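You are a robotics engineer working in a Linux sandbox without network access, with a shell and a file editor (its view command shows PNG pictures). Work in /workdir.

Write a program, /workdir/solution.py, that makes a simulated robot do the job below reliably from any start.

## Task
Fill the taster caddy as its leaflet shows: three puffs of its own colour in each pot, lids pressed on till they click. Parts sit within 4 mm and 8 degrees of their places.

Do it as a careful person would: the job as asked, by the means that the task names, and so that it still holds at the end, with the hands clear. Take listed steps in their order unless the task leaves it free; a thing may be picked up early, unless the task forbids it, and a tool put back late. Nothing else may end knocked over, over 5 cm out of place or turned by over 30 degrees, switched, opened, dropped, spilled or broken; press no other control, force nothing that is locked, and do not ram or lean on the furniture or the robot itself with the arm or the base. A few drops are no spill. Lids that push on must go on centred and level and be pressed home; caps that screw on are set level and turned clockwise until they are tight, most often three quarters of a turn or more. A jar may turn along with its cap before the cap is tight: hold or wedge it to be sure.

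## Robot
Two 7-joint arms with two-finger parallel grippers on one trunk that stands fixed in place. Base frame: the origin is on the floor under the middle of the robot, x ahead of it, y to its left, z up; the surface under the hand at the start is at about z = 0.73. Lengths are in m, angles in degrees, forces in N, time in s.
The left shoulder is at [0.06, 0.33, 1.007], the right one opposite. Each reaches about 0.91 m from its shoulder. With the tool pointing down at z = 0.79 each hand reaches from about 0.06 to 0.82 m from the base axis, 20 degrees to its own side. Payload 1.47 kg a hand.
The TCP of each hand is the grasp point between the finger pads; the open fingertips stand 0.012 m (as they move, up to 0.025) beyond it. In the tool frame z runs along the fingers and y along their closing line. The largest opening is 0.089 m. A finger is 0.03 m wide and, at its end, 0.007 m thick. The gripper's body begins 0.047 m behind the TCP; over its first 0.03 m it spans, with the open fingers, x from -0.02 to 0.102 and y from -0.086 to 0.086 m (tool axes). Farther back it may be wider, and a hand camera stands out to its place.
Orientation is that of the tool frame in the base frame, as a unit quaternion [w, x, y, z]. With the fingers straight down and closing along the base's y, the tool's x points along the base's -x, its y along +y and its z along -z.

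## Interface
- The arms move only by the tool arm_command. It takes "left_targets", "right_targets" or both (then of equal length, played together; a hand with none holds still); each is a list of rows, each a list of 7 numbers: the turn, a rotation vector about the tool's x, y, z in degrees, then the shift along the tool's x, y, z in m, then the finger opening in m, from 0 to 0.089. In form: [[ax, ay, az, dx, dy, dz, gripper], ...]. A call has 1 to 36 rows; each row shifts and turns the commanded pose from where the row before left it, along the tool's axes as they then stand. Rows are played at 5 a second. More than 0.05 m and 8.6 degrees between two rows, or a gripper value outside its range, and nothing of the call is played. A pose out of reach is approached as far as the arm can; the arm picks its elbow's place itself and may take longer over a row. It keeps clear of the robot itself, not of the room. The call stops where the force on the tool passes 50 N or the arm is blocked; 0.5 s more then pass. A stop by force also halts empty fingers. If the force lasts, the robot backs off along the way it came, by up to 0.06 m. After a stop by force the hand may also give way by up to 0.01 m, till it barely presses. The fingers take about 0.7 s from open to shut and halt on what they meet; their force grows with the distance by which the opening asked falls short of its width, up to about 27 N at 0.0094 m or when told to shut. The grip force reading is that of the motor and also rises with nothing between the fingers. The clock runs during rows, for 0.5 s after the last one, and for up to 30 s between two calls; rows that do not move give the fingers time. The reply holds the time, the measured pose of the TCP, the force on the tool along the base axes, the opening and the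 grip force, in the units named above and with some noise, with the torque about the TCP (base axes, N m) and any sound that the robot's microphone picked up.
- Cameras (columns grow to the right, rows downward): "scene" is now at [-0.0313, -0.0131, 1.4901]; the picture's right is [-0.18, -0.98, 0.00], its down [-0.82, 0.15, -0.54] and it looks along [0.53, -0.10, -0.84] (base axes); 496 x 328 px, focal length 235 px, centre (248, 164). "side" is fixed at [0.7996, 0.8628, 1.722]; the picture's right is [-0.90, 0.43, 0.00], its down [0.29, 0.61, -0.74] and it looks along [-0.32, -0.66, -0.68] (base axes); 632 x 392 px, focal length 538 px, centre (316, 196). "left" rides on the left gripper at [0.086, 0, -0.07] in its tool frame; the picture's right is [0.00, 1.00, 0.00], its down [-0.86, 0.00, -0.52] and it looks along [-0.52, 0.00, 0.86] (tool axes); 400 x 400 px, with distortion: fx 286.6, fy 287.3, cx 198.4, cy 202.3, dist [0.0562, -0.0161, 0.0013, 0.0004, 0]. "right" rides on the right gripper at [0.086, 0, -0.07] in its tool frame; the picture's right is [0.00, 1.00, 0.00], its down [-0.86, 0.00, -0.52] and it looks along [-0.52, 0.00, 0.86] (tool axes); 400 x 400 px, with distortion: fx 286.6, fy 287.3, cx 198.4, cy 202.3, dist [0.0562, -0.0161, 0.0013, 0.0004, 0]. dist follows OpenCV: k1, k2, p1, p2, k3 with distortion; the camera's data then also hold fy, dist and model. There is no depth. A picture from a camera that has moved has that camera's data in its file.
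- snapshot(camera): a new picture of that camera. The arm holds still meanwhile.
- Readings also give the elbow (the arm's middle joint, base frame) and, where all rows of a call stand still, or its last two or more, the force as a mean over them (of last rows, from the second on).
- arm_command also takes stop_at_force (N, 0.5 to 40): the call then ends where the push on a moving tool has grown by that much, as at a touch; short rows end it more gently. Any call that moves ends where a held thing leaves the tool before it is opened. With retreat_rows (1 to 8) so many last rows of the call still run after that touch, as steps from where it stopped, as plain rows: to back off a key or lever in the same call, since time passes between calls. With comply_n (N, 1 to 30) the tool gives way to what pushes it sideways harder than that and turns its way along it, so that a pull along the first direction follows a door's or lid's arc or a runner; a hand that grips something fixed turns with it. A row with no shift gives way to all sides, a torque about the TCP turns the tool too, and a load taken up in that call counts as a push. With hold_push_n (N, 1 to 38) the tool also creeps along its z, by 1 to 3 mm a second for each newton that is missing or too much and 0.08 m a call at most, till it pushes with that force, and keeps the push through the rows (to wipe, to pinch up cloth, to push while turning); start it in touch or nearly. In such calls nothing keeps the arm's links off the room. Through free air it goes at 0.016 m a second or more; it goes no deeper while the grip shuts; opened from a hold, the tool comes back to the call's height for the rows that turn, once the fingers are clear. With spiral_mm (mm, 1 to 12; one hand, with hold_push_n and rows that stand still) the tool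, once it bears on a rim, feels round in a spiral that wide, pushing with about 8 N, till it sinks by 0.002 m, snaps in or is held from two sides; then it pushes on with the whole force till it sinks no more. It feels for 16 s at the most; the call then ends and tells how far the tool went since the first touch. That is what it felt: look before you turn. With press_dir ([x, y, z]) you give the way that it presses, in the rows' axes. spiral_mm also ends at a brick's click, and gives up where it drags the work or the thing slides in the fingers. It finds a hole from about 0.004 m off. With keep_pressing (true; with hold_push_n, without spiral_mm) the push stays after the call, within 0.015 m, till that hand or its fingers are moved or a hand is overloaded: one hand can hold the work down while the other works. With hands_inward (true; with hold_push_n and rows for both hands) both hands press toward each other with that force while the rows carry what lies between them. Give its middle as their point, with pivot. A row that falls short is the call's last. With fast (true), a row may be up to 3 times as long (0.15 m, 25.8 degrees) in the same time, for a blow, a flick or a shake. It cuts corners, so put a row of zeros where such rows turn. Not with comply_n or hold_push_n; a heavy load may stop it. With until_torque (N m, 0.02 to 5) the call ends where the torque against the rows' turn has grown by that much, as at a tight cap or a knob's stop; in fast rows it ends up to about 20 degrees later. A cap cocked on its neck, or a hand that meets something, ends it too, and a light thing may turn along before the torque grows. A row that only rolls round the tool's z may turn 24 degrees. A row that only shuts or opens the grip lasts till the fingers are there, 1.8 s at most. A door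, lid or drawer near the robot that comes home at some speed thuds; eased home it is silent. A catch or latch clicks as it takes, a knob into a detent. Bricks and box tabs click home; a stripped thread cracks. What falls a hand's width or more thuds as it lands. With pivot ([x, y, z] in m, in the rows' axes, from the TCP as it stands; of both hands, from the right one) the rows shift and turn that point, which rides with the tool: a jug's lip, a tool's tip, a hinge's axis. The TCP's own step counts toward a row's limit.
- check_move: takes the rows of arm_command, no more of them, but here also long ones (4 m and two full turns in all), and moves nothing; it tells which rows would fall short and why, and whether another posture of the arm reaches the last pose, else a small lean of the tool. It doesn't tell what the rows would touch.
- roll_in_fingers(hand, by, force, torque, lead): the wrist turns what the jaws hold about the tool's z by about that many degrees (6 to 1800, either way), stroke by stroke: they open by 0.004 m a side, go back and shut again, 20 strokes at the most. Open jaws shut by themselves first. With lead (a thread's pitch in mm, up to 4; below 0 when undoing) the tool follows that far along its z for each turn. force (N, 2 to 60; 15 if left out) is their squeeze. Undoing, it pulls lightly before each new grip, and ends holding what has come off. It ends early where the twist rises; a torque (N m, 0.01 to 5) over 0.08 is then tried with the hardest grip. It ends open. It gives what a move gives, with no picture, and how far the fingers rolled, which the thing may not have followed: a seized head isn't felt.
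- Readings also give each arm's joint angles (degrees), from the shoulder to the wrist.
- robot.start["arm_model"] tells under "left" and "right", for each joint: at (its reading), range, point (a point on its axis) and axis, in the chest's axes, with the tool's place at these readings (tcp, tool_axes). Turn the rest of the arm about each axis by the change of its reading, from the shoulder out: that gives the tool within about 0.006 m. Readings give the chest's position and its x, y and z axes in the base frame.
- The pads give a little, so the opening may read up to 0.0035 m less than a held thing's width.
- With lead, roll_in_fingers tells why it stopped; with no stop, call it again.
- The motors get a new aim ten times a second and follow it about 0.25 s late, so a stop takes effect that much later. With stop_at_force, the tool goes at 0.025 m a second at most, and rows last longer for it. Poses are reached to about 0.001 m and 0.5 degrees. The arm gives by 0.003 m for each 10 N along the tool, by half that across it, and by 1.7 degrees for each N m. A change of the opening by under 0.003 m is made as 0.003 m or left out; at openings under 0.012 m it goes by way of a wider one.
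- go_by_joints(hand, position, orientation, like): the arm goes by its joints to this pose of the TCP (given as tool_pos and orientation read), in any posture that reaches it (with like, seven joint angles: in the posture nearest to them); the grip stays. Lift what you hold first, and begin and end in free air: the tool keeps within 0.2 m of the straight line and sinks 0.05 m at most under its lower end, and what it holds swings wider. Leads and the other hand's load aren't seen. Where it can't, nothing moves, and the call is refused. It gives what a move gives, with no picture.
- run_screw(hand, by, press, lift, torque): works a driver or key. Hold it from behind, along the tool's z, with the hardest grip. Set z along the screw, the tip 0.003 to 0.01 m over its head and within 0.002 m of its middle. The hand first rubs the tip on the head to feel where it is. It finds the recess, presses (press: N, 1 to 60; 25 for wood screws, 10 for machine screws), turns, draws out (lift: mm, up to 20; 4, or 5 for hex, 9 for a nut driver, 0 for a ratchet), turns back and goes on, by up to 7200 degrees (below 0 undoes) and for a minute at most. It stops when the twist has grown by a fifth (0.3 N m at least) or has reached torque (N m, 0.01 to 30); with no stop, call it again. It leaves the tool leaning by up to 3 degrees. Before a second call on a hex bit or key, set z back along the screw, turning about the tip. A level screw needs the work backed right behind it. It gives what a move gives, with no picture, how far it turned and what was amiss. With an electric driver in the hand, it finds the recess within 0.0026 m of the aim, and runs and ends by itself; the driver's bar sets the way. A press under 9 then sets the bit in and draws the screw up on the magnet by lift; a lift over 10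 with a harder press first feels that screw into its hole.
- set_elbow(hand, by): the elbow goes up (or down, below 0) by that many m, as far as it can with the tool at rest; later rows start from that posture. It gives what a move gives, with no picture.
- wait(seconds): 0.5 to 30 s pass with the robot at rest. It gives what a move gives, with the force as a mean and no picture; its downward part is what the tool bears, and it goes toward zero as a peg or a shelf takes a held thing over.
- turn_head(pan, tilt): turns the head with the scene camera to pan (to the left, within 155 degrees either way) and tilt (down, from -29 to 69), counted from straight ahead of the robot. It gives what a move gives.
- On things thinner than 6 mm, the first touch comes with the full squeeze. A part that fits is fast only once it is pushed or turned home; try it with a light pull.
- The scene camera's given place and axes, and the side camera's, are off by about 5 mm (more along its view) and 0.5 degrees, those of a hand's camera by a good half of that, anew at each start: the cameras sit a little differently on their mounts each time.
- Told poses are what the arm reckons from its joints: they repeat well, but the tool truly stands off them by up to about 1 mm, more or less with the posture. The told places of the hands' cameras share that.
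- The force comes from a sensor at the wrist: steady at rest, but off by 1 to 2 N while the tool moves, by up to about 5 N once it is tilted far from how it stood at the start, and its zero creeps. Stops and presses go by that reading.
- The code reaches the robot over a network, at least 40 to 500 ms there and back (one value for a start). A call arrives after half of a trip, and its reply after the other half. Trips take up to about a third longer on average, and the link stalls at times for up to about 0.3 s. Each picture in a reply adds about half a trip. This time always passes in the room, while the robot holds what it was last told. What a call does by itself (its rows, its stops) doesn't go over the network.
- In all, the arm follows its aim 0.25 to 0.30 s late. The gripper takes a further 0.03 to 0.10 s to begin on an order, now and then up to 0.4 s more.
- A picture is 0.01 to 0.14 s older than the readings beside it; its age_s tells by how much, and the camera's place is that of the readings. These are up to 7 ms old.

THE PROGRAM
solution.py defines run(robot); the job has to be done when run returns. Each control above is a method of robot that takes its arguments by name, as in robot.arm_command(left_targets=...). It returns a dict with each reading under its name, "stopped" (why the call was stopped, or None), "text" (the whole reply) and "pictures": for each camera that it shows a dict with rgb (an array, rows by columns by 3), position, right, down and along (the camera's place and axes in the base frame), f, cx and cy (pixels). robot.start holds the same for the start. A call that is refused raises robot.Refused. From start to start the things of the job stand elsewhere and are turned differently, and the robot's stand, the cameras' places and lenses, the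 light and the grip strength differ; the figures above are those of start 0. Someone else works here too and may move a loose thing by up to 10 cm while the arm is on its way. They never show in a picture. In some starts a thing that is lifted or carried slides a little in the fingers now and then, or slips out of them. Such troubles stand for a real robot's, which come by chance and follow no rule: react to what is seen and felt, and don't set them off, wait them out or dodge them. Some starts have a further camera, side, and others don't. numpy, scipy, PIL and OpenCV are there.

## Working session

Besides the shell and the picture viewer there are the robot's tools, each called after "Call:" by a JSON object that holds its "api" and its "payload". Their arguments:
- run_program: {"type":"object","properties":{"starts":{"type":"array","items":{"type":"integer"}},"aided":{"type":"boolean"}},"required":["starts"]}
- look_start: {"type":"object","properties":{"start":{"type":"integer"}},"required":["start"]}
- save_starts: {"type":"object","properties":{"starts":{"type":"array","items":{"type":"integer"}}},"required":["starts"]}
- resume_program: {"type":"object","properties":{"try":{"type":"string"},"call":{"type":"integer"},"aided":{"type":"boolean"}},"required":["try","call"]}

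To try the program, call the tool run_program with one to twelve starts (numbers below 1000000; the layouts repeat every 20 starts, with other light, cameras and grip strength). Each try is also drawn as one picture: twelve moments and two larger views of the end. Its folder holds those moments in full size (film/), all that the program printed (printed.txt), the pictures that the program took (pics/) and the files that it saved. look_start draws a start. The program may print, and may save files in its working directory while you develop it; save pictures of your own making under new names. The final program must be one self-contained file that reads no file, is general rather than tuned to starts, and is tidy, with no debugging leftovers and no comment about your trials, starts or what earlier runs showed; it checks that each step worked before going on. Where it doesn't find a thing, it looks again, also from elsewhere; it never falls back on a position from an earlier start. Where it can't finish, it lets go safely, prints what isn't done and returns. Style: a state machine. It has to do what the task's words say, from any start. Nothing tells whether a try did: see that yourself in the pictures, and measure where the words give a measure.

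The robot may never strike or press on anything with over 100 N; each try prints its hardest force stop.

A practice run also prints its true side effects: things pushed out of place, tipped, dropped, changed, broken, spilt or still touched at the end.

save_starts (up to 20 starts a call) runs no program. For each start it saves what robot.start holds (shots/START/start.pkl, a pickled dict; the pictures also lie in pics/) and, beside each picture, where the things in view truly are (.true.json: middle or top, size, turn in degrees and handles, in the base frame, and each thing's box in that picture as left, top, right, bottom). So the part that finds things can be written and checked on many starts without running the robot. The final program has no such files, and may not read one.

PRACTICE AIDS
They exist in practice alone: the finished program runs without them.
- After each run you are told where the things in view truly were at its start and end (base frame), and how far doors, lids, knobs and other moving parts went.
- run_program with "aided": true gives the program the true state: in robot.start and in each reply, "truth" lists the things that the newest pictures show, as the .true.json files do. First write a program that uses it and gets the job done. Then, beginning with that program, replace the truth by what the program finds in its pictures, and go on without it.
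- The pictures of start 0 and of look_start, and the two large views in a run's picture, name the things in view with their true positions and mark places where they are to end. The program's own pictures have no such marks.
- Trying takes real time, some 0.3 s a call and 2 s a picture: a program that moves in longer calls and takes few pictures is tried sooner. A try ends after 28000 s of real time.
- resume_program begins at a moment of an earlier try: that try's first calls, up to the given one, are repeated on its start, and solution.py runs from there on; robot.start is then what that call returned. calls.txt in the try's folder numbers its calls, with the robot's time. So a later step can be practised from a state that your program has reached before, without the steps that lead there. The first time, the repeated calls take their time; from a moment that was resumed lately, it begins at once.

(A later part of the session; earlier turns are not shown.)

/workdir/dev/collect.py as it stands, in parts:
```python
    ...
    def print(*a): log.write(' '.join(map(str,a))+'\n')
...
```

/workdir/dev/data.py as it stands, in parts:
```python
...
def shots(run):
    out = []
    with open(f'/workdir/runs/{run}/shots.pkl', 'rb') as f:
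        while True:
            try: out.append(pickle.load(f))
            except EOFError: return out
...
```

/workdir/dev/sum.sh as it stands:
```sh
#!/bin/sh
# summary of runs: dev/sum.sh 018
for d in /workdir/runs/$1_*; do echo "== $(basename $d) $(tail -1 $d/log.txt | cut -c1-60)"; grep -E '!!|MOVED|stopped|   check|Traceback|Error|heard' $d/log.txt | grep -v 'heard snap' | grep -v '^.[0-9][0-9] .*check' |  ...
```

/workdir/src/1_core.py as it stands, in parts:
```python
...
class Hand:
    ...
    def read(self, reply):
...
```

Call:
{"api": "run_program", "payload": {"starts": [9,10,11,12,13,15,17,18,19,24,25,27], "aided": true}}

```text
start 9: the program ran to its end; ended at 1024 s after 708 calls; force stops 0; side effects: none; picture: runs/023_start9/film.png
truly, at the start (base frame, m): cheese pot middle [0.324, -0.472, 0.753], turned -108.0 degrees; cheese puff middle [0.44, 0.307, 0.75], turned 48.0 degrees; cheese puff middle [0.399, 0.255, 0.75], turned -173.0 degrees; cheese puff middle [0.467, 0.269, 0.75], turned 59.0 degrees; chilli pot middle [0.554, -0.366, 0.756], turned 2.0 degrees; chilli puff middle [0.431, 0.242, 0.75], turned 155.0 degrees; chilli puff middle [0.414, 0.197, 0.75], turned 119.0 degrees; chilli puff middle [0.472, 0.225, 0.75], turned -62.0 degrees; seaweed pot middle [0.364, -0.386, 0.756], turned -142.0 degrees; seaweed puff middle [0.501, 0.294, 0.75], turned 173.0 degrees; seaweed puff middle [0.521, 0.235, 0.75], turned 153.0 degrees; seaweed puff middle [0.48, 0.183, 0.75], turned -161.0 degrees; taster sign middle [0.574, -0.28, 0.773], turned -90.0 degrees; yellow pot lid middle [0.334, -0.021, 0.743], turned 176.0 degrees; red pot lid middle [0.32, -0.301, 0.743], turned 93.0 degrees; green pot lid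 middle [0.483, -0.395, 0.743], turned -90.0 degrees
truly, at the end (base frame, m): cheese pot middle [0.478, 0.047, 0.76], turned -37.0 degrees; cheese puff middle [0.468, 0.048, 0.754], turned -25.0 degrees; cheese puff middle [0.481, 0.037, 0.753], turned 47.0 degrees; cheese puff middle [0.477, 0.059, 0.754], turned 31.0 degrees; chilli pot middle [0.477, -0.031, 0.76], turned 33.0 degrees; chilli puff middle [0.482, -0.021, 0.754], turned 130.0 degrees; chilli puff middle [0.482, -0.038, 0.754], turned 80.0 degrees; chilli puff middle [0.467, -0.031, 0.754], turned -23.0 degrees; seaweed pot middle [0.477, -0.106, 0.76], turned -100.0 degrees; seaweed puff middle [0.465, -0.108, 0.754], turned 8.0 degrees; seaweed puff middle [0.481, -0.113, 0.754], turned 81.0 degrees; seaweed puff middle [0.477, -0.096, 0.753], turned -162.0 degrees; taster sign middle [0.534, -0.03, 0.777], turned -90.0 degrees; yellow pot lid middle [0.478, 0.047, 0.775], turned -164.0 degrees; red pot lid middle [0.477, -0.031, 0.775], turned 116.0 degrees; green pot lid middle [0.477, -0.106, 0.775], turned -49.0 degrees
16 of 16

start 10: the program ran to its end; ended at 893 s after 666 calls; force stops 0; side effects: none; picture: runs/023_start10/film.png
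truly, at the start (base frame, m): cheese pot middle [0.402, -0.065, 0.756], turned -56.0 degrees; cheese puff middle [0.49, 0.407, 0.75], turned 48.0 degrees; cheese puff middle [0.449, 0.355, 0.75], turned -173.0 degrees; cheese puff middle [0.517, 0.369, 0.75], turned 59.0 degrees; chilli pot middle [0.44, -0.172, 0.756], turned 143.0 degrees; chilli puff middle [0.481, 0.342, 0.75], turned 155.0 degrees; chilli puff middle [0.464, 0.297, 0.75], turned 119.0 degrees; chilli puff middle [0.522, 0.325, 0.75], turned -62.0 degrees; seaweed pot middle [0.433, -0.295, 0.756], turned -90.0 degrees; seaweed puff middle [0.551, 0.394, 0.75], turned 173.0 degrees; seaweed puff middle [0.572, 0.335, 0.75], turned 153.0 degrees; seaweed puff middle [0.53, 0.283, 0.75], turned -161.0 degrees; taster sign middle [0.624, -0.18, 0.773], turned -90.0 degrees; yellow pot lid middle [0.622, -0.269, 0.743], turned -85.0 degrees; red pot lid middle [0.354, -0.332, 0.743], turned 86.0 degrees; green pot lid middle [0.524, -0.288, 0.743], turned -36.0 degrees
truly, at the end (base frame, m): cheese pot middle [0.526, 0.147, 0.76], turned -25.0 degrees; cheese puff middle [0.53, 0.138, 0.754], turned -32.0 degrees; cheese puff middle [0.533, 0.154, 0.754], turned 87.0 degrees; cheese puff middle [0.513, 0.148, 0.754], turned 88.0 degrees; chilli pot middle [0.525, 0.069, 0.76], turned 153.0 degrees; chilli puff middle [0.523, 0.063, 0.754], turned 137.0 degrees; chilli puff middle [0.533, 0.076, 0.753], turned 82.0 degrees; chilli puff middle [0.517, 0.078, 0.754], turned -8.0 degrees; seaweed pot middle [0.525, -0.006, 0.76], turned -68.0 degrees; seaweed puff middle [0.537, -0.007, 0.754], turned 166.0 degrees; seaweed puff middle [0.516, 0.001, 0.753], turned -51.0 degrees; seaweed puff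 middle [0.521, -0.014, 0.754], turned 125.0 degrees; taster sign middle [0.585, 0.069, 0.777], turned -90.0 degrees; yellow pot lid middle [0.526, 0.147, 0.775], turned 152.0 degrees; red pot lid middle [0.525, 0.069, 0.775], turned 117.0 degrees; green pot lid middle [0.525, -0.006, 0.775], turned -16.0 degrees
16 of 16

start 11: the program ran to its end; ended at 888 s after 834 calls; force stops 0; side effects: none; picture: runs/023_start11/film.png
truly, at the start (base frame, m): cheese pot middle [0.426, -0.152, 0.756], turned 7.0 degrees; cheese puff middle [0.54, 0.357, 0.75], turned 48.0 degrees; cheese puff middle [0.499, 0.305, 0.75], turned -173.0 degrees; cheese puff middle [0.567, 0.319, 0.75], turned 59.0 degrees; chilli pot middle [0.419, -0.06, 0.756], turned -38.0 degrees; chilli puff middle [0.531, 0.292, 0.75], turned 155.0 degrees; chilli puff middle [0.514, 0.247, 0.75], turned 119.0 degrees; chilli puff middle [0.572, 0.275, 0.75], turned -62.0 degrees; seaweed pot middle [0.495, -0.366, 0.756], turned 61.0 degrees; seaweed puff middle [0.601, 0.344, 0.75], turned 173.0 degrees; seaweed puff middle [0.621, 0.285, 0.75], turned 153.0 degrees; seaweed puff middle [0.58, 0.233, 0.75], turned -161.0 degrees; taster sign middle [0.674, -0.23, 0.773], turned -90.0 degrees; yellow pot lid middle [0.663, -0.324, 0.743], turned 21.0 degrees; red pot lid middle [0.615, -0.16, 0.743], turned -125.0 degrees; green pot lid middle [0.524, -0.27, 0.743], turned 84.0 degrees
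truly, at the end (base frame, m): cheese pot middle [0.576, 0.096, 0.76], turned 17.0 degrees; cheese puff middle [0.581, 0.106, 0.754], turned -29.0 degrees; cheese puff middle [0.581, 0.088, 0.753], turned 163.0 degrees; cheese puff middle [0.564, 0.091, 0.754], turned 52.0 degrees; chilli pot middle [0.576, 0.02, 0.76], turned -48.0 degrees; chilli puff middle [0.566, 0.02, 0.754], turned -167.0 degrees; chilli puff middle [0.58, 0.031, 0.754], turned -168.0 degrees; chilli puff middle [0.583, 0.012, 0.754], turned -129.0 degrees; seaweed pot middle [0.575, -0.055, 0.76], turned 90.0 degrees; seaweed puff middle [0.565, -0.055, 0.753], turned 130.0 degrees; seaweed puff middle [0.576, -0.066, 0.753], turned 40.0 degrees; seaweed puff middle [0.582, -0.045, 0.754], turned 121.0 degrees; taster sign middle [0.634, 0.021, 0.777], turned -90.0 degrees; yellow pot lid middle [0.576, 0.096, 0.775], turned 40.0 degrees; red pot lid middle [0.576, 0.02, 0.775], turned -116.0 degrees; green pot lid middle [0.575, -0.055, 0.775], turned 103.0 degrees
16 of 16

start 12: the program ran to its end; ended at 813 s after 698 calls; force stops 0; side effects: none; picture: runs/023_start12/film.png
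truly, at the start (base frame, m): cheese pot middle [0.405, -0.24, 0.756], turned -143.0 degrees; cheese puff middle [0.49, 0.307, 0.75], turned 48.0 degrees; cheese puff middle [0.449, 0.255, 0.75], turned -173.0 degrees; cheese puff middle [0.517, 0.269, 0.75], turned 59.0 degrees; chilli pot middle [0.619, -0.44, 0.756], turned -166.0 degrees; chilli puff middle [0.481, 0.242, 0.75], turned 155.0 degrees; chilli puff middle [0.464, 0.197, 0.75], turned 119.0 degrees; chilli puff middle [0.522, 0.225, 0.75], turned -62.0 degrees; seaweed pot middle [0.422, -0.321, 0.756], turned 0.0 degrees; seaweed puff middle [0.551, 0.294, 0.75], turned 173.0 degrees; seaweed puff middle [0.571, 0.235, 0.75], turned 153.0 degrees; seaweed puff middle [0.53, 0.183, 0.75], turned -161.0 degrees; taster sign middle [0.624, -0.28, 0.773], turned -90.0 degrees; yellow pot lid middle [0.366, -0.019, 0.743], turned 159.0 degrees; red pot lid middle [0.375, -0.141, 0.743], turned -122.0 degrees; green pot lid middle [0.533, -0.395, 0.743], turned -90.0 degrees
truly, at the end (base frame, m): cheese pot middle [0.525, 0.046, 0.76], turned -112.0 degrees; cheese puff middle [0.531, 0.055, 0.754], turned -42.0 degrees; cheese puff middle [0.528, 0.038, 0.754], turned 78.0 degrees; cheese puff middle [0.515, 0.046, 0.754], turned -24.0 degrees; chilli pot middle [0.526, -0.03, 0.76], turned -126.0 degrees; chilli puff middle [0.533, -0.021, 0.754], turned 144.0 degrees; chilli puff middle [0.526, -0.041, 0.753], turned 8.0 degrees; chilli puff middle [0.518, -0.022, 0.754], turned -36.0 degrees; seaweed pot middle [0.525, -0.106, 0.76], turned 30.0 degrees; seaweed puff middle [0.515, -0.106, 0.754], turned 140.0 degrees; seaweed puff middle [0.529, -0.098, 0.754], turned -8.0 degrees; seaweed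 puff middle [0.536, -0.113, 0.754], turned 77.0 degrees; taster sign middle [0.584, -0.031, 0.777], turned -90.0 degrees; yellow pot lid middle [0.525, 0.046, 0.775], turned 180.0 degrees; red pot lid middle [0.526, -0.03, 0.775], turned -123.0 degrees; green pot lid middle [0.525, -0.106, 0.775], turned -49.0 degrees
16 of 16

start 13: the program ran to its end; ended at 1745 s after 1682 calls; force stops 0; side effects: none; picture: runs/023_start13/film.png
truly, at the start (base frame, m): cheese pot middle [0.271, -0.019, 0.756], turned -25.0 degrees; cheese puff middle [0.39, 0.307, 0.75], turned 48.0 degrees; cheese puff middle [0.349, 0.255, 0.75], turned -173.0 degrees; cheese puff middle [0.417, 0.269, 0.75], turned 59.0 degrees; chilli pot middle [0.306, -0.137, 0.756], turned 36.0 degrees; chilli puff middle [0.381, 0.242, 0.75], turned 155.0 degrees; chilli puff middle [0.364, 0.197, 0.75], turned 119.0 degrees; chilli puff middle [0.422, 0.225, 0.75], turned -62.0 degrees; seaweed pot middle [0.405, -0.324, 0.756], turned 81.0 degrees; seaweed puff middle [0.451, 0.294, 0.75], turned 173.0 degrees; seaweed puff middle [0.471, 0.235, 0.75], turned 153.0 degrees; seaweed puff middle [0.43, 0.183, 0.75], turned -161.0 degrees; taster sign middle [0.524, -0.28, 0.773], turned -90.0 degrees; yellow pot lid middle [0.297, -0.296, 0.743], turned 88.0 degrees; red pot lid middle [0.561, -0.179, 0.743], turned -72.0 degrees; green pot lid middle [0.433, -0.395, 0.743], turned -90.0 degrees
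truly, at the end (base frame, m): cheese pot middle [0.425, 0.057, 0.76], turned -8.0 degrees; cheese puff middle [0.418, 0.051, 0.753], turned 152.0 degrees; cheese puff middle [0.431, 0.065, 0.753], turned -157.0 degrees; cheese puff middle [0.433, 0.047, 0.754], turned 67.0 degrees; chilli pot middle [0.426, -0.018, 0.76], turned 23.0 degrees; chilli puff middle [0.43, -0.024, 0.753], turned -178.0 degrees; chilli puff middle [0.414, -0.017, 0.754], turned 63.0 degrees; chilli puff middle [0.426, -0.007, 0.754], turned -170.0 degrees; seaweed pot middle [0.428, -0.093, 0.76], turned 114.0 degrees; seaweed puff middle [0.423, -0.101, 0.753], turned 4.0 degrees; seaweed puff middle [0.421, -0.086, 0.754], turned 74.0 degrees; seaweed puff middle [0.438, -0.092, 0.753], turned 94.0 degrees; taster sign middle [0.486, -0.017, 0.784], turned -87.0 degrees; yellow pot lid middle [0.425, 0.057, 0.775], turned 116.0 degrees; red pot lid middle [0.426, -0.018, 0.775], turned -55.0 degrees; green pot lid middle [0.428, -0.093, 0.775], turned -47.0 degrees
15 of 16

start 15: the program ran to its end; ended at 1027 s after 694 calls; force stops 0; side effects: none; picture: runs/023_start15/film.png
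truly, at the start (base frame, m): cheese pot middle [0.35, -0.09, 0.756], turned 177.0 degrees; cheese puff middle [0.49, 0.257, 0.75], turned 48.0 degrees; cheese puff middle [0.449, 0.205, 0.75], turned -173.0 degrees; cheese puff middle [0.517, 0.219, 0.75], turned 59.0 degrees; chilli pot middle [0.605, -0.425, 0.756], turned 94.0 degrees; chilli puff middle [0.481, 0.192, 0.75], turned 155.0 degrees; chilli puff middle [0.464, 0.147, 0.75], turned 119.0 degrees; chilli puff middle [0.522, 0.175, 0.75], turned -62.0 degrees; seaweed pot middle [0.401, -0.467, 0.756], turned -64.0 degrees; seaweed puff middle [0.551, 0.244, 0.75], turned 173.0 degrees; seaweed puff middle [0.571, 0.185, 0.75], turned 153.0 degrees; seaweed puff middle [0.53, 0.133, 0.75], turned -161.0 degrees; taster sign middle [0.624, -0.33, 0.773], turned -90.0 degrees; yellow pot lid middle [0.368, -0.32, 0.743], turned 144.0 degrees; red pot lid middle [0.42, -0.193, 0.743], turned -178.0 degrees; green pot lid middle [0.508, -0.469, 0.743], turned 97.0 degrees
truly, at the end (base frame, m): cheese pot middle [0.525, -0.004, 0.76], turned -158.0 degrees; cheese puff middle [0.514, -0.005, 0.754], turned -47.0 degrees; cheese puff middle [0.53, 0.005, 0.754], turned 82.0 degrees; cheese puff middle [0.531, -0.011, 0.754], turned 31.0 degrees; chilli pot middle [0.526, -0.08, 0.76], turned 135.0 degrees; chilli puff middle [0.525, -0.069, 0.754], turned 135.0 degrees; chilli puff middle [0.516, -0.082, 0.754], turned 60.0 degrees; chilli puff middle [0.536, -0.082, 0.753], turned 151.0 degrees; seaweed pot middle [0.525, -0.157, 0.76], turned -24.0 degrees; seaweed puff middle [0.528, -0.146, 0.754], turned 119.0 degrees; seaweed puff middle [0.535, -0.163, 0.753], turned -117.0 degrees; seaweed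 puff middle [0.514, -0.158, 0.754], turned 106.0 degrees; taster sign middle [0.582, -0.08, 0.777], turned -90.0 degrees; yellow pot lid middle [0.525, -0.004, 0.775], turned -176.0 degrees; red pot lid middle [0.526, -0.08, 0.775], turned -178.0 degrees; green pot lid middle [0.525, -0.157, 0.775], turned 137.0 degrees
16 of 16

start 17: the program ran to its end; ended at 288 s after 228 calls; force stops 0; side effects: none; picture: runs/023_start17/film.png
truly, at the start (base frame, m): cheese pot middle [0.648, -0.147, 0.756], turned -112.0 degrees; cheese puff middle [0.49, 0.307, 0.75], turned 48.0 degrees; cheese puff middle [0.449, 0.255, 0.75], turned -173.0 degrees; cheese puff middle [0.517, 0.269, 0.75], turned 59.0 degrees; chilli pot middle [0.335, -0.432, 0.754], turned -84.0 degrees; chilli puff middle [0.481, 0.242, 0.75], turned 155.0 degrees; chilli puff middle [0.464, 0.197, 0.75], turned 119.0 degrees; chilli puff middle [0.522, 0.225, 0.75], turned -62.0 degrees; seaweed pot middle [0.455, -0.389, 0.756], turned -34.0 degrees; seaweed puff middle [0.551, 0.294, 0.75], turned 173.0 degrees; seaweed puff middle [0.571, 0.235, 0.75], turned 153.0 degrees; seaweed puff middle [0.53, 0.183, 0.75], turned -161.0 degrees; taster sign middle [0.624, -0.28, 0.773], turned -90.0 degrees; yellow pot lid middle [0.338, -0.155, 0.742], turned -30.0 degrees; red pot lid middle [0.571, -0.243, 0.743], turned -105.0 degrees; green pot lid middle [0.539, -0.419, 0.743], turned -74.0 degrees
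truly, at the end (base frame, m): cheese pot middle [0.525, 0.046, 0.76], turned -103.0 degrees; cheese puff middle [0.49, 0.307, 0.75], turned 48.0 degrees; cheese puff middle [0.449, 0.255, 0.75], turned -173.0 degrees; cheese puff middle [0.517, 0.269, 0.75], turned 59.0 degrees; chilli pot middle [0.477, -0.182, 0.762], turned -38.0 degrees; chilli puff middle [0.481, 0.242, 0.75], turned 155.0 degrees; chilli puff middle [0.464, 0.197, 0.75], turned 119.0 degrees; chilli puff middle [0.522, 0.225, 0.75], turned -62.0 degrees; seaweed pot middle [0.455, -0.389, 0.756], turned -34.0 degrees; seaweed puff middle [0.551, 0.294, 0.75], turned 173.0 degrees; seaweed puff middle [0.571, 0.235, 0.75], turned 153.0 degrees; seaweed puff middle [0.53, 0.183, 0.75], turned -161.0 degrees; taster sign middle [0.624, -0.28, 0.773], turned -90.0 degrees; yellow pot lid middle [0.338, -0.155, 0.742], turned -30.0 degrees; red pot lid middle [0.571, -0.243, 0.743], turned -105.0 degrees; green pot lid middle [0.539, -0.419, 0.743], turned -74.0 degrees
1 of 16

start 18: the program ran to its end; ended at 868 s after 704 calls; force stops 0; side effects: none; picture: runs/023_start18/film.png
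truly, at the start (base frame, m): cheese pot middle [0.323, -0.133, 0.756], turned -101.0 degrees; cheese puff middle [0.44, 0.407, 0.75], turned 48.0 degrees; cheese puff middle [0.399, 0.355, 0.75], turned -173.0 degrees; cheese puff middle [0.467, 0.369, 0.75], turned 59.0 degrees; chilli pot middle [0.343, 0.07, 0.756], turned 28.0 degrees; chilli puff middle [0.431, 0.342, 0.75], turned 155.0 degrees; chilli puff middle [0.414, 0.297, 0.75], turned 119.0 degrees; chilli puff middle [0.472, 0.325, 0.75], turned -62.0 degrees; seaweed pot middle [0.356, -0.28, 0.756], turned -45.0 degrees; seaweed puff middle [0.501, 0.394, 0.75], turned 173.0 degrees; seaweed puff middle [0.522, 0.335, 0.75], turned 153.0 degrees; seaweed puff middle [0.48, 0.283, 0.75], turned -161.0 degrees; taster sign middle [0.574, -0.18, 0.773], turned -90.0 degrees; yellow pot lid middle [0.344, -0.045, 0.743], turned 5.0 degrees; red pot lid middle [0.464, -0.198, 0.743], turned -54.0 degrees; green pot lid middle [0.483, -0.295, 0.743], turned -90.0 degrees
truly, at the end (base frame, m): cheese pot middle [0.477, 0.146, 0.76], turned -64.0 degrees; cheese puff middle [0.466, 0.147, 0.754], turned -34.0 degrees; cheese puff middle [0.481, 0.157, 0.754], turned 107.0 degrees; cheese puff middle [0.482, 0.138, 0.753], turned -15.0 degrees; chilli pot middle [0.476, 0.069, 0.76], turned 36.0 degrees; chilli puff middle [0.475, 0.081, 0.754], turned 113.0 degrees; chilli puff middle [0.485, 0.068, 0.753], turned 116.0 degrees; chilli puff middle [0.464, 0.067, 0.754], turned -147.0 degrees; seaweed pot middle [0.476, -0.006, 0.76], turned -23.0 degrees; seaweed puff middle [0.475, 0.003, 0.754], turned 143.0 degrees; seaweed puff middle [0.467, -0.01, 0.753], turned 82.0 degrees; seaweed puff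 middle [0.484, -0.014, 0.753], turned 139.0 degrees; taster sign middle [0.533, 0.07, 0.777], turned -91.0 degrees; yellow pot lid middle [0.477, 0.146, 0.775], turned 35.0 degrees; red pot lid middle [0.476, 0.069, 0.775], turned -44.0 degrees; green pot lid middle [0.476, -0.006, 0.775], turned -70.0 degrees
16 of 16

start 19: the program ran to its end; ended at 816 s after 657 calls; force stops 0; side effects: none; picture: runs/023_start19/film.png
truly, at the start (base frame, m): cheese pot middle [0.443, -0.021, 0.756], turned -56.0 degrees; cheese puff middle [0.54, 0.257, 0.75], turned 48.0 degrees; cheese puff middle [0.499, 0.205, 0.75], turned -173.0 degrees; cheese puff middle [0.567, 0.219, 0.75], turned 59.0 degrees; chilli pot middle [0.568, -0.25, 0.756], turned 172.0 degrees; chilli puff middle [0.531, 0.192, 0.75], turned 155.0 degrees; chilli puff middle [0.514, 0.147, 0.75], turned 119.0 degrees; chilli puff middle [0.572, 0.175, 0.75], turned -62.0 degrees; seaweed pot middle [0.483, -0.445, 0.756], turned -90.0 degrees; seaweed puff middle [0.601, 0.244, 0.75], turned 173.0 degrees; seaweed puff middle [0.621, 0.185, 0.75], turned 153.0 degrees; seaweed puff middle [0.58, 0.133, 0.75], turned -161.0 degrees; taster sign middle [0.674, -0.33, 0.773], turned -90.0 degrees; yellow pot lid middle [0.39, -0.287, 0.743], turned 94.0 degrees; red pot lid middle [0.729, -0.36, 0.742], turned -38.0 degrees; green pot lid middle [0.475, -0.364, 0.743], turned -43.0 degrees
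truly, at the end (base frame, m): cheese pot middle [0.576, -0.005, 0.76], turned -46.0 degrees; cheese puff middle [0.575, 0.006, 0.754], turned -30.0 degrees; cheese puff middle [0.569, -0.011, 0.754], turned 76.0 degrees; cheese puff middle [0.585, -0.009, 0.753], turned 32.0 degrees; chilli pot middle [0.575, -0.08, 0.76], turned -164.0 degrees; chilli puff middle [0.579, -0.09, 0.754], turned -157.0 degrees; chilli puff middle [0.584, -0.073, 0.754], turned 176.0 degrees; chilli puff middle [0.563, -0.079, 0.754], turned -97.0 degrees; seaweed pot middle [0.575, -0.155, 0.76], turned -49.0 degrees; seaweed puff middle [0.575, -0.144, 0.753], turned 118.0 degrees; seaweed puff middle [0.58, -0.164, 0.753], turned -53.0 degrees; seaweed puff middle [0.563, -0.158, 0.754], turned 111.0 degrees; taster sign middle [0.632, -0.079, 0.777], turned -90.0 degrees; yellow pot lid middle [0.576, -0.005, 0.775], turned 114.0 degrees; red pot lid middle [0.575, -0.08, 0.775], turned -56.0 degrees; green pot lid middle [0.575, -0.155, 0.775], turned -23.0 degrees
16 of 16

start 24: the program ran to its end; ended at 824 s after 717 calls; force stops 0; side effects: none; picture: runs/023_start24/film.png
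truly, at the start (base frame, m): cheese pot middle [0.392, -0.036, 0.756], turned 36.0 degrees; cheese puff middle [0.49, 0.407, 0.75], turned 48.0 degrees; cheese puff middle [0.449, 0.355, 0.75], turned -173.0 degrees; cheese puff middle [0.517, 0.369, 0.75], turned 59.0 degrees; chilli pot middle [0.403, -0.129, 0.756], turned -60.0 degrees; chilli puff middle [0.481, 0.342, 0.75], turned 155.0 degrees; chilli puff middle [0.464, 0.297, 0.75], turned 119.0 degrees; chilli puff middle [0.522, 0.325, 0.75], turned -62.0 degrees; seaweed pot middle [0.444, -0.31, 0.756], turned -73.0 degrees; seaweed puff middle [0.551, 0.394, 0.75], turned 173.0 degrees; seaweed puff middle [0.572, 0.335, 0.75], turned 153.0 degrees; seaweed puff middle [0.53, 0.283, 0.75], turned -161.0 degrees; taster sign middle [0.624, -0.18, 0.773], turned -90.0 degrees; yellow pot lid middle [0.649, -0.303, 0.743], turned 146.0 degrees; red pot lid middle [0.533, -0.205, 0.743], turned -90.0 degrees; green pot lid middle [0.533, -0.295, 0.743], turned -90.0 degrees
truly, at the end (base frame, m): cheese pot middle [0.526, 0.148, 0.76], turned 67.0 degrees; cheese puff middle [0.534, 0.145, 0.754], turned -35.0 degrees; cheese puff middle [0.52, 0.137, 0.753], turned 52.0 degrees; cheese puff middle [0.526, 0.158, 0.753], turned 117.0 degrees; chilli pot middle [0.526, 0.07, 0.76], turned -61.0 degrees; chilli puff middle [0.515, 0.072, 0.753], turned 13.0 degrees; chilli puff middle [0.535, 0.077, 0.753], turned 120.0 degrees; chilli puff middle [0.532, 0.061, 0.754], turned -108.0 degrees; seaweed pot middle [0.526, -0.007, 0.76], turned -43.0 degrees; seaweed puff middle [0.533, -0.012, 0.754], turned 134.0 degrees; seaweed puff middle [0.528, 0.004, 0.753], turned -27.0 degrees; seaweed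 puff middle [0.516, -0.011, 0.753], turned 105.0 degrees; taster sign middle [0.583, 0.07, 0.777], turned -89.0 degrees; yellow pot lid middle [0.526, 0.148, 0.775], turned -164.0 degrees; red pot lid middle [0.526, 0.07, 0.775], turned -70.0 degrees; green pot lid middle [0.526, -0.007, 0.775], turned -60.0 degrees
16 of 16

start 25: the program ran to its end; ended at 667 s after 587 calls; force stops 0; side effects: none; picture: runs/023_start25/film.png
truly, at the start (base frame, m): cheese pot middle [0.311, -0.159, 0.756], turned 158.0 degrees; cheese puff middle [0.44, 0.457, 0.75], turned 48.0 degrees; cheese puff middle [0.399, 0.405, 0.75], turned -173.0 degrees; cheese puff middle [0.467, 0.419, 0.75], turned 59.0 degrees; chilli pot middle [0.402, -0.146, 0.756], turned -112.0 degrees; chilli puff middle [0.431, 0.392, 0.75], turned 155.0 degrees; chilli puff middle [0.414, 0.347, 0.75], turned 119.0 degrees; chilli puff middle [0.472, 0.375, 0.75], turned -62.0 degrees; seaweed pot middle [0.377, -0.266, 0.756], turned -109.0 degrees; seaweed puff middle [0.501, 0.444, 0.75], turned 173.0 degrees; seaweed puff middle [0.522, 0.385, 0.75], turned 153.0 degrees; seaweed puff middle [0.48, 0.333, 0.75], turned -161.0 degrees; taster sign middle [0.574, -0.13, 0.773], turned -90.0 degrees; yellow pot lid middle [0.632, -0.157, 0.741], turned -77.0 degrees; red pot lid middle [0.506, -0.162, 0.743], turned 111.0 degrees; green pot lid middle [0.483, -0.245, 0.743], turned -90.0 degrees
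truly, at the end (base frame, m): cheese pot middle [0.477, 0.196, 0.76], turned 179.0 degrees; cheese puff middle [0.48, 0.185, 0.754], turned 132.0 degrees; cheese puff middle [0.482, 0.206, 0.754], turned 117.0 degrees; cheese puff middle [0.465, 0.195, 0.754], turned 49.0 degrees; chilli pot middle [0.476, 0.119, 0.76], turned -113.0 degrees; chilli puff middle [0.482, 0.109, 0.754], turned 97.0 degrees; chilli puff middle [0.476, 0.13, 0.753], turned 29.0 degrees; chilli puff middle [0.464, 0.119, 0.754], turned 177.0 degrees; seaweed pot middle [0.476, 0.043, 0.76], turned -79.0 degrees; seaweed puff middle [0.466, 0.049, 0.753], turned 160.0 degrees; seaweed puff middle [0.483, 0.053, 0.755], turned 42.0 degrees; seaweed puff middle [0.481, 0.033, 0.754], turned 117.0 degrees; taster sign middle [0.574, -0.13, 0.773], turned -90.0 degrees; yellow pot lid middle [0.731, -0.169, 0.735], turned -76.0 degrees; red pot lid middle [0.506, -0.162, 0.743], turned 111.0 degrees; green pot lid middle [0.483, -0.245, 0.743], turned -90.0 degrees
12 of 16

start 27: the program ran to its end; ended at 878 s after 675 calls; force stops 0; side effects: none; picture: runs/023_start27/film.png
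truly, at the start (base frame, m): cheese pot middle [0.23, 0.096, 0.753], turned 84.0 degrees; cheese puff middle [0.39, 0.407, 0.75], turned 48.0 degrees; cheese puff middle [0.349, 0.355, 0.75], turned -173.0 degrees; cheese puff middle [0.417, 0.369, 0.75], turned 59.0 degrees; chilli pot middle [0.279, -0.132, 0.756], turned 39.0 degrees; chilli puff middle [0.381, 0.342, 0.75], turned 155.0 degrees; chilli puff middle [0.364, 0.297, 0.75], turned 119.0 degrees; chilli puff middle [0.422, 0.325, 0.75], turned -62.0 degrees; seaweed pot middle [0.362, -0.283, 0.756], turned 178.0 degrees; seaweed puff middle [0.451, 0.394, 0.75], turned 173.0 degrees; seaweed puff middle [0.472, 0.335, 0.75], turned 153.0 degrees; seaweed puff middle [0.43, 0.283, 0.75], turned -161.0 degrees; taster sign middle [0.524, -0.18, 0.773], turned -90.0 degrees; yellow pot lid middle [0.256, -0.014, 0.743], turned -62.0 degrees; red pot lid middle [0.433, -0.205, 0.743], turned -90.0 degrees; green pot lid middle [0.433, -0.295, 0.743], turned -90.0 degrees
truly, at the end (base frame, m): cheese pot middle [0.426, 0.146, 0.76], turned 115.0 degrees; cheese puff middle [0.432, 0.139, 0.754], turned -42.0 degrees; cheese puff middle [0.416, 0.146, 0.754], turned 70.0 degrees; cheese puff middle [0.432, 0.154, 0.754], turned 75.0 degrees; chilli pot middle [0.426, 0.068, 0.76], turned 29.0 degrees; chilli puff middle [0.421, 0.075, 0.754], turned 100.0 degrees; chilli puff middle [0.435, 0.07, 0.753], turned 169.0 degrees; chilli puff middle [0.421, 0.057, 0.754], turned -66.0 degrees; seaweed pot middle [0.426, -0.008, 0.76], turned -163.0 degrees; seaweed puff middle [0.414, -0.009, 0.754], turned 145.0 degrees; seaweed puff middle [0.424, 0.004, 0.753], turned -86.0 degrees; seaweed puff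 middle [0.432, -0.014, 0.753], turned 74.0 degrees; taster sign middle [0.483, 0.068, 0.777], turned -91.0 degrees; yellow pot lid middle [0.426, 0.146, 0.775], turned -33.0 degrees; red pot lid middle [0.426, 0.068, 0.775], turned -80.0 degrees; green pot lid middle [0.426, -0.008, 0.775], turned -70.0 degrees
16 of 16
```

```bash
cd /workdir; dev/sum.sh 023 150 16
```

```text
== 023_start10 [666 893s] end 102 pictures
== 023_start11 [834 888s] end 132 pictures
[210 243s] !! GRASP, a yellow puff: it is no longer there
[366 396s] !! GRASP, a red puff: it is no longer there
[378 407s] !! GRASP, a red puff: it is no longer there
[487 517s]    check left hand would fall short: row 2 (row 2: joint 1 at its end (1 is at the shoulder); short by 0.006 m and 0.0 degrees; another pos
[489 518s]    check left hand would fall short: row 2, 3 (row 2: joint 1 at its end (1 is at the shoulder); short by 0.034 m and 7.0 degrees; another 
[491 519s]    check left hand would fall short: row 2, 3 (row 2: joint 1 at its end (1 is at the shoulder); short by 0.045 m and 34.0 degrees; another
[491 519s] !! CHECK, a green puff: its pot is not seen in the well
[535 567s]    check left hand would fall short: row 2 (row 2: joint 1 at its end (1 is at the shoulder); short by 0.006 m and 0.0 degrees; another pos
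[537 568s]    check left hand would fall short: row 2, 3 (row 2: joint 1 at its end (1 is at the shoulder); short by 0.028 m and 8.0 degrees; another 
[539 569s]    check left hand would fall short: row 2, 3 (row 2: joint 1 at its end (1 is at the shoulder); short by 0.039 m and 34.0 degrees; another
[539 569s] !! CHECK, a green puff: its pot is not seen in the well
[554 585s] !! GRASP, a green puff: no way to grip it
[578 609s]    check left hand would fall short: row 2 (row 2: joint 1 at its end (1 is at the shoulder); short by 0.003 m and 0.0 degrees; another pos
[579 609s]    check left hand would fall short: row 2, 3 (row 2: joint 1 at its end (1 is at the shoulder); short by 0.022 m and 2.0 degrees; another 
[580 609s]    check left hand would fall short: row 3, 4 (row 3: joint 1 at its end (1 is at the shoulder); short by 0.035 m and 6.0 degrees; another 
[580 609s] !! CARRY, a green puff: its pot is not seen in the well
== 023_start12 [698 813s] end 108 pictures
[114 148s] !! GRASP, the red pot: it is no longer there
[557 638s]    stopped stopped in row 2 (left hand): the held thing left the tool; the comman w 0.0173
== 023_start13 [1682 1745s] end 114 pictures
[728 787s]    MOVED cheese pot [0.426, 0.046, 0.76] -> [0.425, 0.056, 0.76] tilt 0
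[728 787s]    MOVED chilli pot [0.426, -0.029, 0.76] -> [0.426, -0.019, 0.76] tilt 0
[728 787s]    MOVED seaweed pot [0.425, -0.107, 0.76] -> [0.428, -0.094, 0.76] tilt 0
[728 787s]    MOVED yellow pot lid [0.426, 0.046, 0.775] -> [0.425, 0.056, 0.775] tilt 0
[728 787s]    MOVED red pot lid [0.426, -0.029, 0.775] -> [0.426, -0.019, 0.775] tilt 0
[728 787s]    MOVED green pot lid [0.425, -0.107, 0.775] -> [0.428, -0.094, 0.775] tilt 0
[779 838s] !! INSERT, the sign: it does not go in
[834 891s] !! INSERT, the sign: it does not go in
[878 936s] !! PUT_BACK, the sign: it does not go in
[920 979s] !! INSERT, the sign: it does not go in
[970 1029s] !! PUT_BACK, the sign: it does not go in
[1019 1077s] !! INSERT, the sign: it does not go in
[1067 1125s] !! PUT_BACK, the sign: it does not go in
[1124 1180s] !! INSERT, the sign: it does not go in
[1165 1222s] !! PUT_BACK, the sign: it does not go in
[1211 1268s] !! INSERT, the sign: it does not go in
== 023_start15 [694 1027s] end 103 pictures
== 023_start17 [228 288s] end 60 pictures
[122 165s]    stopped stopped in row 13 (right hand): the held thing left the tool; the comm w 0.0488
[122 165s] !! CARRY, the red pot: it slipped out of the fingers
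[127 169s]    MOVED chilli pot [0.335, -0.432, 0.754] -> [0.477, -0.182, 0.762] tilt 85
[228 288s] !! Not in place: the red pot, the green pot, a yellow puff, a yellow puff, a yellow puff, a red puff, a red puff, a red puff, a green puff,
== 023_start18 [704 868s] end 108 pictures
[63 93s]    MOVED cheese pot [0.323, -0.133, 0.756] -> [0.349, -0.175, 0.756] tilt 0
[63 93s] !! GRASP, the yellow pot: it is no longer there
[68 97s]    MOVED cheese pot [0.349, -0.175, 0.756] -> [0.371, -0.209, 0.756] tilt 0
== 023_start19 [657 816s] end 99 pictures
== 023_start24 [717 824s] end 106 pictures
== 023_start25 [587 667s] end 115 pictures
[483 545s]    MOVED yellow pot lid [0.632, -0.157, 0.741] -> [0.648, -0.159, 0.74] tilt 9
[483 545s] !! GRASP, the yellow lid: it is no longer there
[488 551s]    MOVED yellow pot lid [0.648, -0.159, 0.74] -> [0.731, -0.169, 0.735] tilt 0
[587 667s] !! Not in place: the yellow lid, the red lid, the green lid, the sign
== 023_start27 [675 878s] end 109 pictures
== 023_start9 [708 1024s] end 110 pictures
```

```bash
cd /workdir && grep -A26 'locate the sign' runs/023_start13/log.txt | head -40 | cut -c1-210; python3 - <<'E'
exec(open('/workdir/dev/data.py').read())
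for r in shots('023_start13'):
    if r['part']==15:
        T=[a for a in r['truth'] if 'sign' in a['name']]
        if T: print(r['n'],r['call'],r['state'],T[0]['centre'],T[0]['yaw'],T[0]['tilt'],'est',r['poses'][15][0].round(3), 'hand',r['pose'].round(3))
E
```

```text
[651 695s] locate the sign -> GRASP #102 at [ 0.5245 -0.2805  0.7736] err [ 0.5 -0.5  0.6] tilt 3/2
[659 705s]    feel [-1.2  0.5 -0.4] f [ 0.5  0.6 -0.2]
[666 712s] grasp the sign -> CARRY #102  right hand [  0.   3. -90.] w 0.0027 hold [  1.    0.  -42.2] [ 0.1 -0.5 90. ]
[669 714s] carry the sign -> INSERT #103 at [ 0.4828 -0.0291  0.806 ] err [-0.2 -0.1  1. ] tilt 0/0 right hand [  0.  -0. -90.] w 0.0027 hold [  1.    0.  -42.2] [ 0.1 -0.5 90. ]
[674 722s]    feel [ 0.6 -0.4  2.1] f [0.6 0.8 0.8]
[676 725s] insert the sign -> CHECK #103 
[676 725s] check the sign -> LOCATE #103 at [ 0.4825 -0.0304  0.7771] err [ -0.5  -1.4 -27.9] tilt 0/0
[682 733s] locate the sign -> GRASP #105 at [ 0.48   -0.0309  0.7774] err [-0.  -0.9  0.4] tilt 5/6
[690 744s]    feel [ 0.6  0.8 -0.1] f [0.2 0.6 0.2]
[697 750s] grasp the sign -> CARRY #105  right hand [ -0.  -5. -90.] w 0.0027 hold [ -0.8   0.  -42.6] [-0.1  0.2 90.1]
[700 752s] carry the sign -> INSERT #106 at [ 0.4836 -0.0309  0.8077] err [0.6 0.1 0.7] tilt 0/0 right hand [ -0.  -0. -90.] w 0.0027 hold [ -0.8   0.  -42.6] [-0.1  0.2 90.1]
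[705 760s]    feel [0.1 0.3 2.6] f [0.5 0.7 0.5]
[707 762s] insert the sign -> CHECK #106 
[707 762s] check the sign -> LOCATE #106 at [ 0.482  -0.0304  0.777 ] err [ -1.    0.6 -30. ] tilt 0/0
[713 770s] locate the sign -> GRASP #108 at [ 0.4853 -0.0303  0.7773] err [ 0.3 -0.3  0.3] tilt 6/5
[718 779s]    feel [ 0.2 -0.6  0.1] f [0.4 0.5 0.3]
[725 786s] grasp the sign -> CARRY #108  right hand [ -0.   6. -90.] w 0.0027 hold [  0.1   0.  -40.8] [ 0.   0.2 90. ]
[728 787s]    MOVED cheese pot [0.426, 0.046, 0.76] -> [0.425, 0.056, 0.76] tilt 0
[728 787s]    MOVED chilli pot [0.426, -0.029, 0.76] -> [0.426, -0.019, 0.76] tilt 0
[728 787s]    MOVED seaweed pot [0.425, -0.107, 0.76] -> [0.428, -0.094, 0.76] tilt 0
[728 787s]    MOVED yellow pot lid [0.426, 0.046, 0.775] -> [0.425, 0.056, 0.775] tilt 0
[728 787s]    MOVED red pot lid [0.426, -0.029, 0.775] -> [0.426, -0.019, 0.775] tilt 0
[728 787s]    MOVED green pot lid [0.425, -0.107, 0.775] -> [0.428, -0.094, 0.775] tilt 0
[728 787s] carry the sign -> INSERT #109 at [ 0.4821 -0.0301  0.8075] err [ 0.1 -0.1  0.5] tilt 0/0 right hand [  0.   0. -90.] w 0.0027 hold [  0.1   0.  -40.8] [ 0.   0.2 90. ]
[733 793s]    feel [ 0.1  0.8 18. ] f [0.4 0.6 0.3]
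[736 797s]    feel [-0.5  0.2 18. ] f [0.4 0.9 0.7]
[742 803s]    feel [-0.2 -0.  18. ] f [0.4 0.2 0.6]
[748 808s]    feel [-0.3  0.1 17.9] f [0.6 0.7 0.2]
[754 814s]    feel [-0.2 -0.1 18.1] f [0.3 0.7 0.7]
[760 820s]    feel [-0.7  0.3 17.9] f [0.4 0.7 0.3]
[766 826s]    feel [-0.4 -0.  21.6] f [0.5 0.3 0.3]
[772 832s]    feel [ 0.3 -0.2 21.8] f [0.4 0.3 0.7]
[778 837s]    feel [ 0.  -0.3 21.6] f [0.6 0.5 0.6]
[779 838s] !! INSERT, the sign: it does not go in
[779 838s] recover the sign -> CARRY #109 
[782 839s] carry the sign -> INSERT #110 at [ 0.4832 -0.0289  0.8074] err [0.2 0.1 4.4] tilt 0/0 right hand [ -0.   0. -89.] w 0.0027 hold [  0.1   0.  -40.8] [ 0.   0.2 90. ]
[787 845s]    feel [ 0.7  0.1 21.7] f [ 0.6  0.4 -0.1]
[792 850s]    feel [ 0.9  0.3 21.7] f [0.5 0.6 0.8]
[798 856s]    feel [ 0.   0.5 21.6] f [0.6 0.9 0.3]
[803 861s]    feel [-0.1  0.  21.7] f [0.4 0.4 0.5]
101 648 LOCATE [0.524, -0.28, 0.773] -90.0 2 est [ 0.526 -0.283  0.773  0.     0.     0.857] hand [  0.486  -0.261   0.865  -8.4   -14.928 -29.169]
102 651 LOCATE [0.524, -0.28, 0.773] -90.0 2 est [ 0.526 -0.283  0.773  0.     0.     0.857] hand [   0.566   -0.258    0.865   -8.55    14.576 -149.175]
103 669 CARRY [0.483, -0.029, 0.805] -90.0 0 est [ 0.483 -0.029  0.806 -0.062 -0.348  0.161] hand [  0.483  -0.028   0.848   0.406  -0.243 -89.838]
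104 679 LOCATE [0.48, -0.03, 0.777] -90.0 6 est [ 0.483 -0.03   0.777  0.     0.     0.16 ] hand [  0.442  -0.008   0.87   -8.08  -14.618 -29.982]
105 682 LOCATE [0.48, -0.03, 0.777] -90.0 6 est [ 0.483 -0.03   0.777  0.     0.     0.16 ] hand [   0.522   -0.008    0.869   -8.786   14.558 -149.988]
106 700 CARRY [0.483, -0.031, 0.807] -90.0 0 est [ 0.484 -0.031  0.808 -0.24  -0.13   0.464] hand [  0.483  -0.031   0.85   -0.404  -0.244 -89.595]
107 710 LOCATE [0.485, -0.03, 0.777] -90.0 5 est [ 0.482 -0.03   0.777  0.     0.     0.113] hand [  0.442  -0.008   0.869  -8.335 -14.801 -29.758]
108 713 LOCATE [0.485, -0.03, 0.777] -90.0 5 est [ 0.482 -0.03   0.777  0.     0.     0.113] hand [   0.522   -0.007    0.869   -8.306   14.691 -150.242]
109 728 CARRY [0.482, -0.03, 0.807] -90.0 0 est [ 0.482 -0.03   0.807  0.244  0.208 -0.037] hand [  0.482  -0.03    0.848   0.081   0.243 -90.081]
110 782 CARRY [0.483, -0.029, 0.803] -89.0 0 est [ 0.483 -0.029  0.807 -0.08   0.048  1.179] hand [  0.483  -0.029   0.848  -0.244   0.079 -88.865]
111 881 CARRY [0.482, -0.029, 0.803] -89.0 1 est [ 0.483 -0.029  0.807  0.002 -0.033  1.179] hand [  0.483  -0.029   0.847  -0.162  -0.002 -88.865]
112 973 CARRY [0.482, -0.029, 0.804] -89.0 1 est [ 0.482 -0.028  0.808 -0.322 -0.036  1.259] hand [  0.482  -0.028   0.849  -0.486  -0.005 -88.785]
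113 1070 CARRY [0.483, -0.03, 0.803] -89.0 2 est [ 0.483 -0.029  0.807 -0.242  0.046  1.503] hand [  0.483  -0.029   0.848  -0.406   0.076 -88.541]
114 1168 CARRY [0.482, -0.029, 0.8] -88.0 1 est [ 0.482 -0.029  0.807 -0.078 -0.114  1.745] hand [  0.482  -0.028   0.848  -0.242  -0.085 -88.299]
```

```bash
cd /workdir && sed -n '/locate the red pot/,$p' runs/023_start17/log.txt | head -12 | cut -c1-220; awk '$1>=112 && $1<=124' runs/023_start17/joints.txt | sed 's/\[[^]]*,[^]]*,[^]]*,[^]]*,[^]]*\]//' | cut -c1-120
```

```text
[104 142s] locate the red pot -> GRASP #27 at [ 0.3358 -0.432   0.7544] err [ 0.8 -0.   0.4] tilt 21/19
[113 153s]    feel [-0.2 -0.5 -0.7] f [ 0.2  0.7 -0.1]
[120 161s] grasp the red pot -> CARRY #28  right hand [  -4.  -17. -131.] w 0.0488 hold [ -1.9   0.  -27. ] [-0.7  6.2  0. ]
[122 165s]    stopped stopped in row 13 (right hand): the held thing left the tool; the comm w 0.0488
[122 165s] !! CARRY, the red pot: it slipped out of the fingers
[124 168s] recover the red pot -> LOCATE #28 
[127 169s]    MOVED chilli pot [0.335, -0.432, 0.754] -> [0.477, -0.182, 0.762] tilt 85
[130 173s] locate the red pot -> SEARCH #30 at [ 0.5041 -0.0748  0.7603] err [ 27.1 107.2  -1.7] tilt 0/85
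[227 282s] search the red pot -> GIVEN_UP #60 
[228 288s] !! Not in place: the red pot, the green pot, a yellow puff, a yellow puff, a yellow puff, a red puff, a red puff, a red puff, a green puff, a green puff, a green puff, the yellow lid, the red lid, the green li
[228 288s] end 60 pictures
112 a right [0.3271, -0.4317, 0.8005]  0.0608 0.1 [0.0, 0.5, 0.0]
113 a right [0.3264, -0.4319, 0.7792]  0.0608 0.0 [0.2, 0.7, -0.1]
114 a right [0.3265, -0.4307, 0.7802]  0.0608 0.0 [0.0, 0.6, 0.2]
115 a right [0.3263, -0.4314, 0.7791]  0.0608 0.1 [0.2, 0.5, 0.0]
116 a right [0.3265, -0.4318, 0.7801]  0.0608 0.1 [0.1, 0.6, 0.2]
117 a right [0.3273, -0.4318, 0.78]  0.0608 0.0 [0.0, 0.4, 0.0]
118 a right [0.3271, -0.4316, 0.7802]  0.0488 7.0 [0.0, 0.7, 0.1]
119 a right [0.3271, -0.4316, 0.7802]  0.0488 7.2 [0.1, 0.7, 0.2]
120 a right [0.3274, -0.432, 0.805]  0.0488 6.8 [0.1, 0.5, -0.3]
122 a right [0.5022, -0.0746, 0.8384]  0.0456 0.1 [-0.3, 0.5, 0.2]
123 a right [0.5022, -0.0749, 0.8383]  0.0608 0.0 [-0.2, 0.3, 0.2]
124 a right [0.5019, -0.0737, 0.8763]  0.0608 0.1 [0.1, 0.2, 0.0]
```

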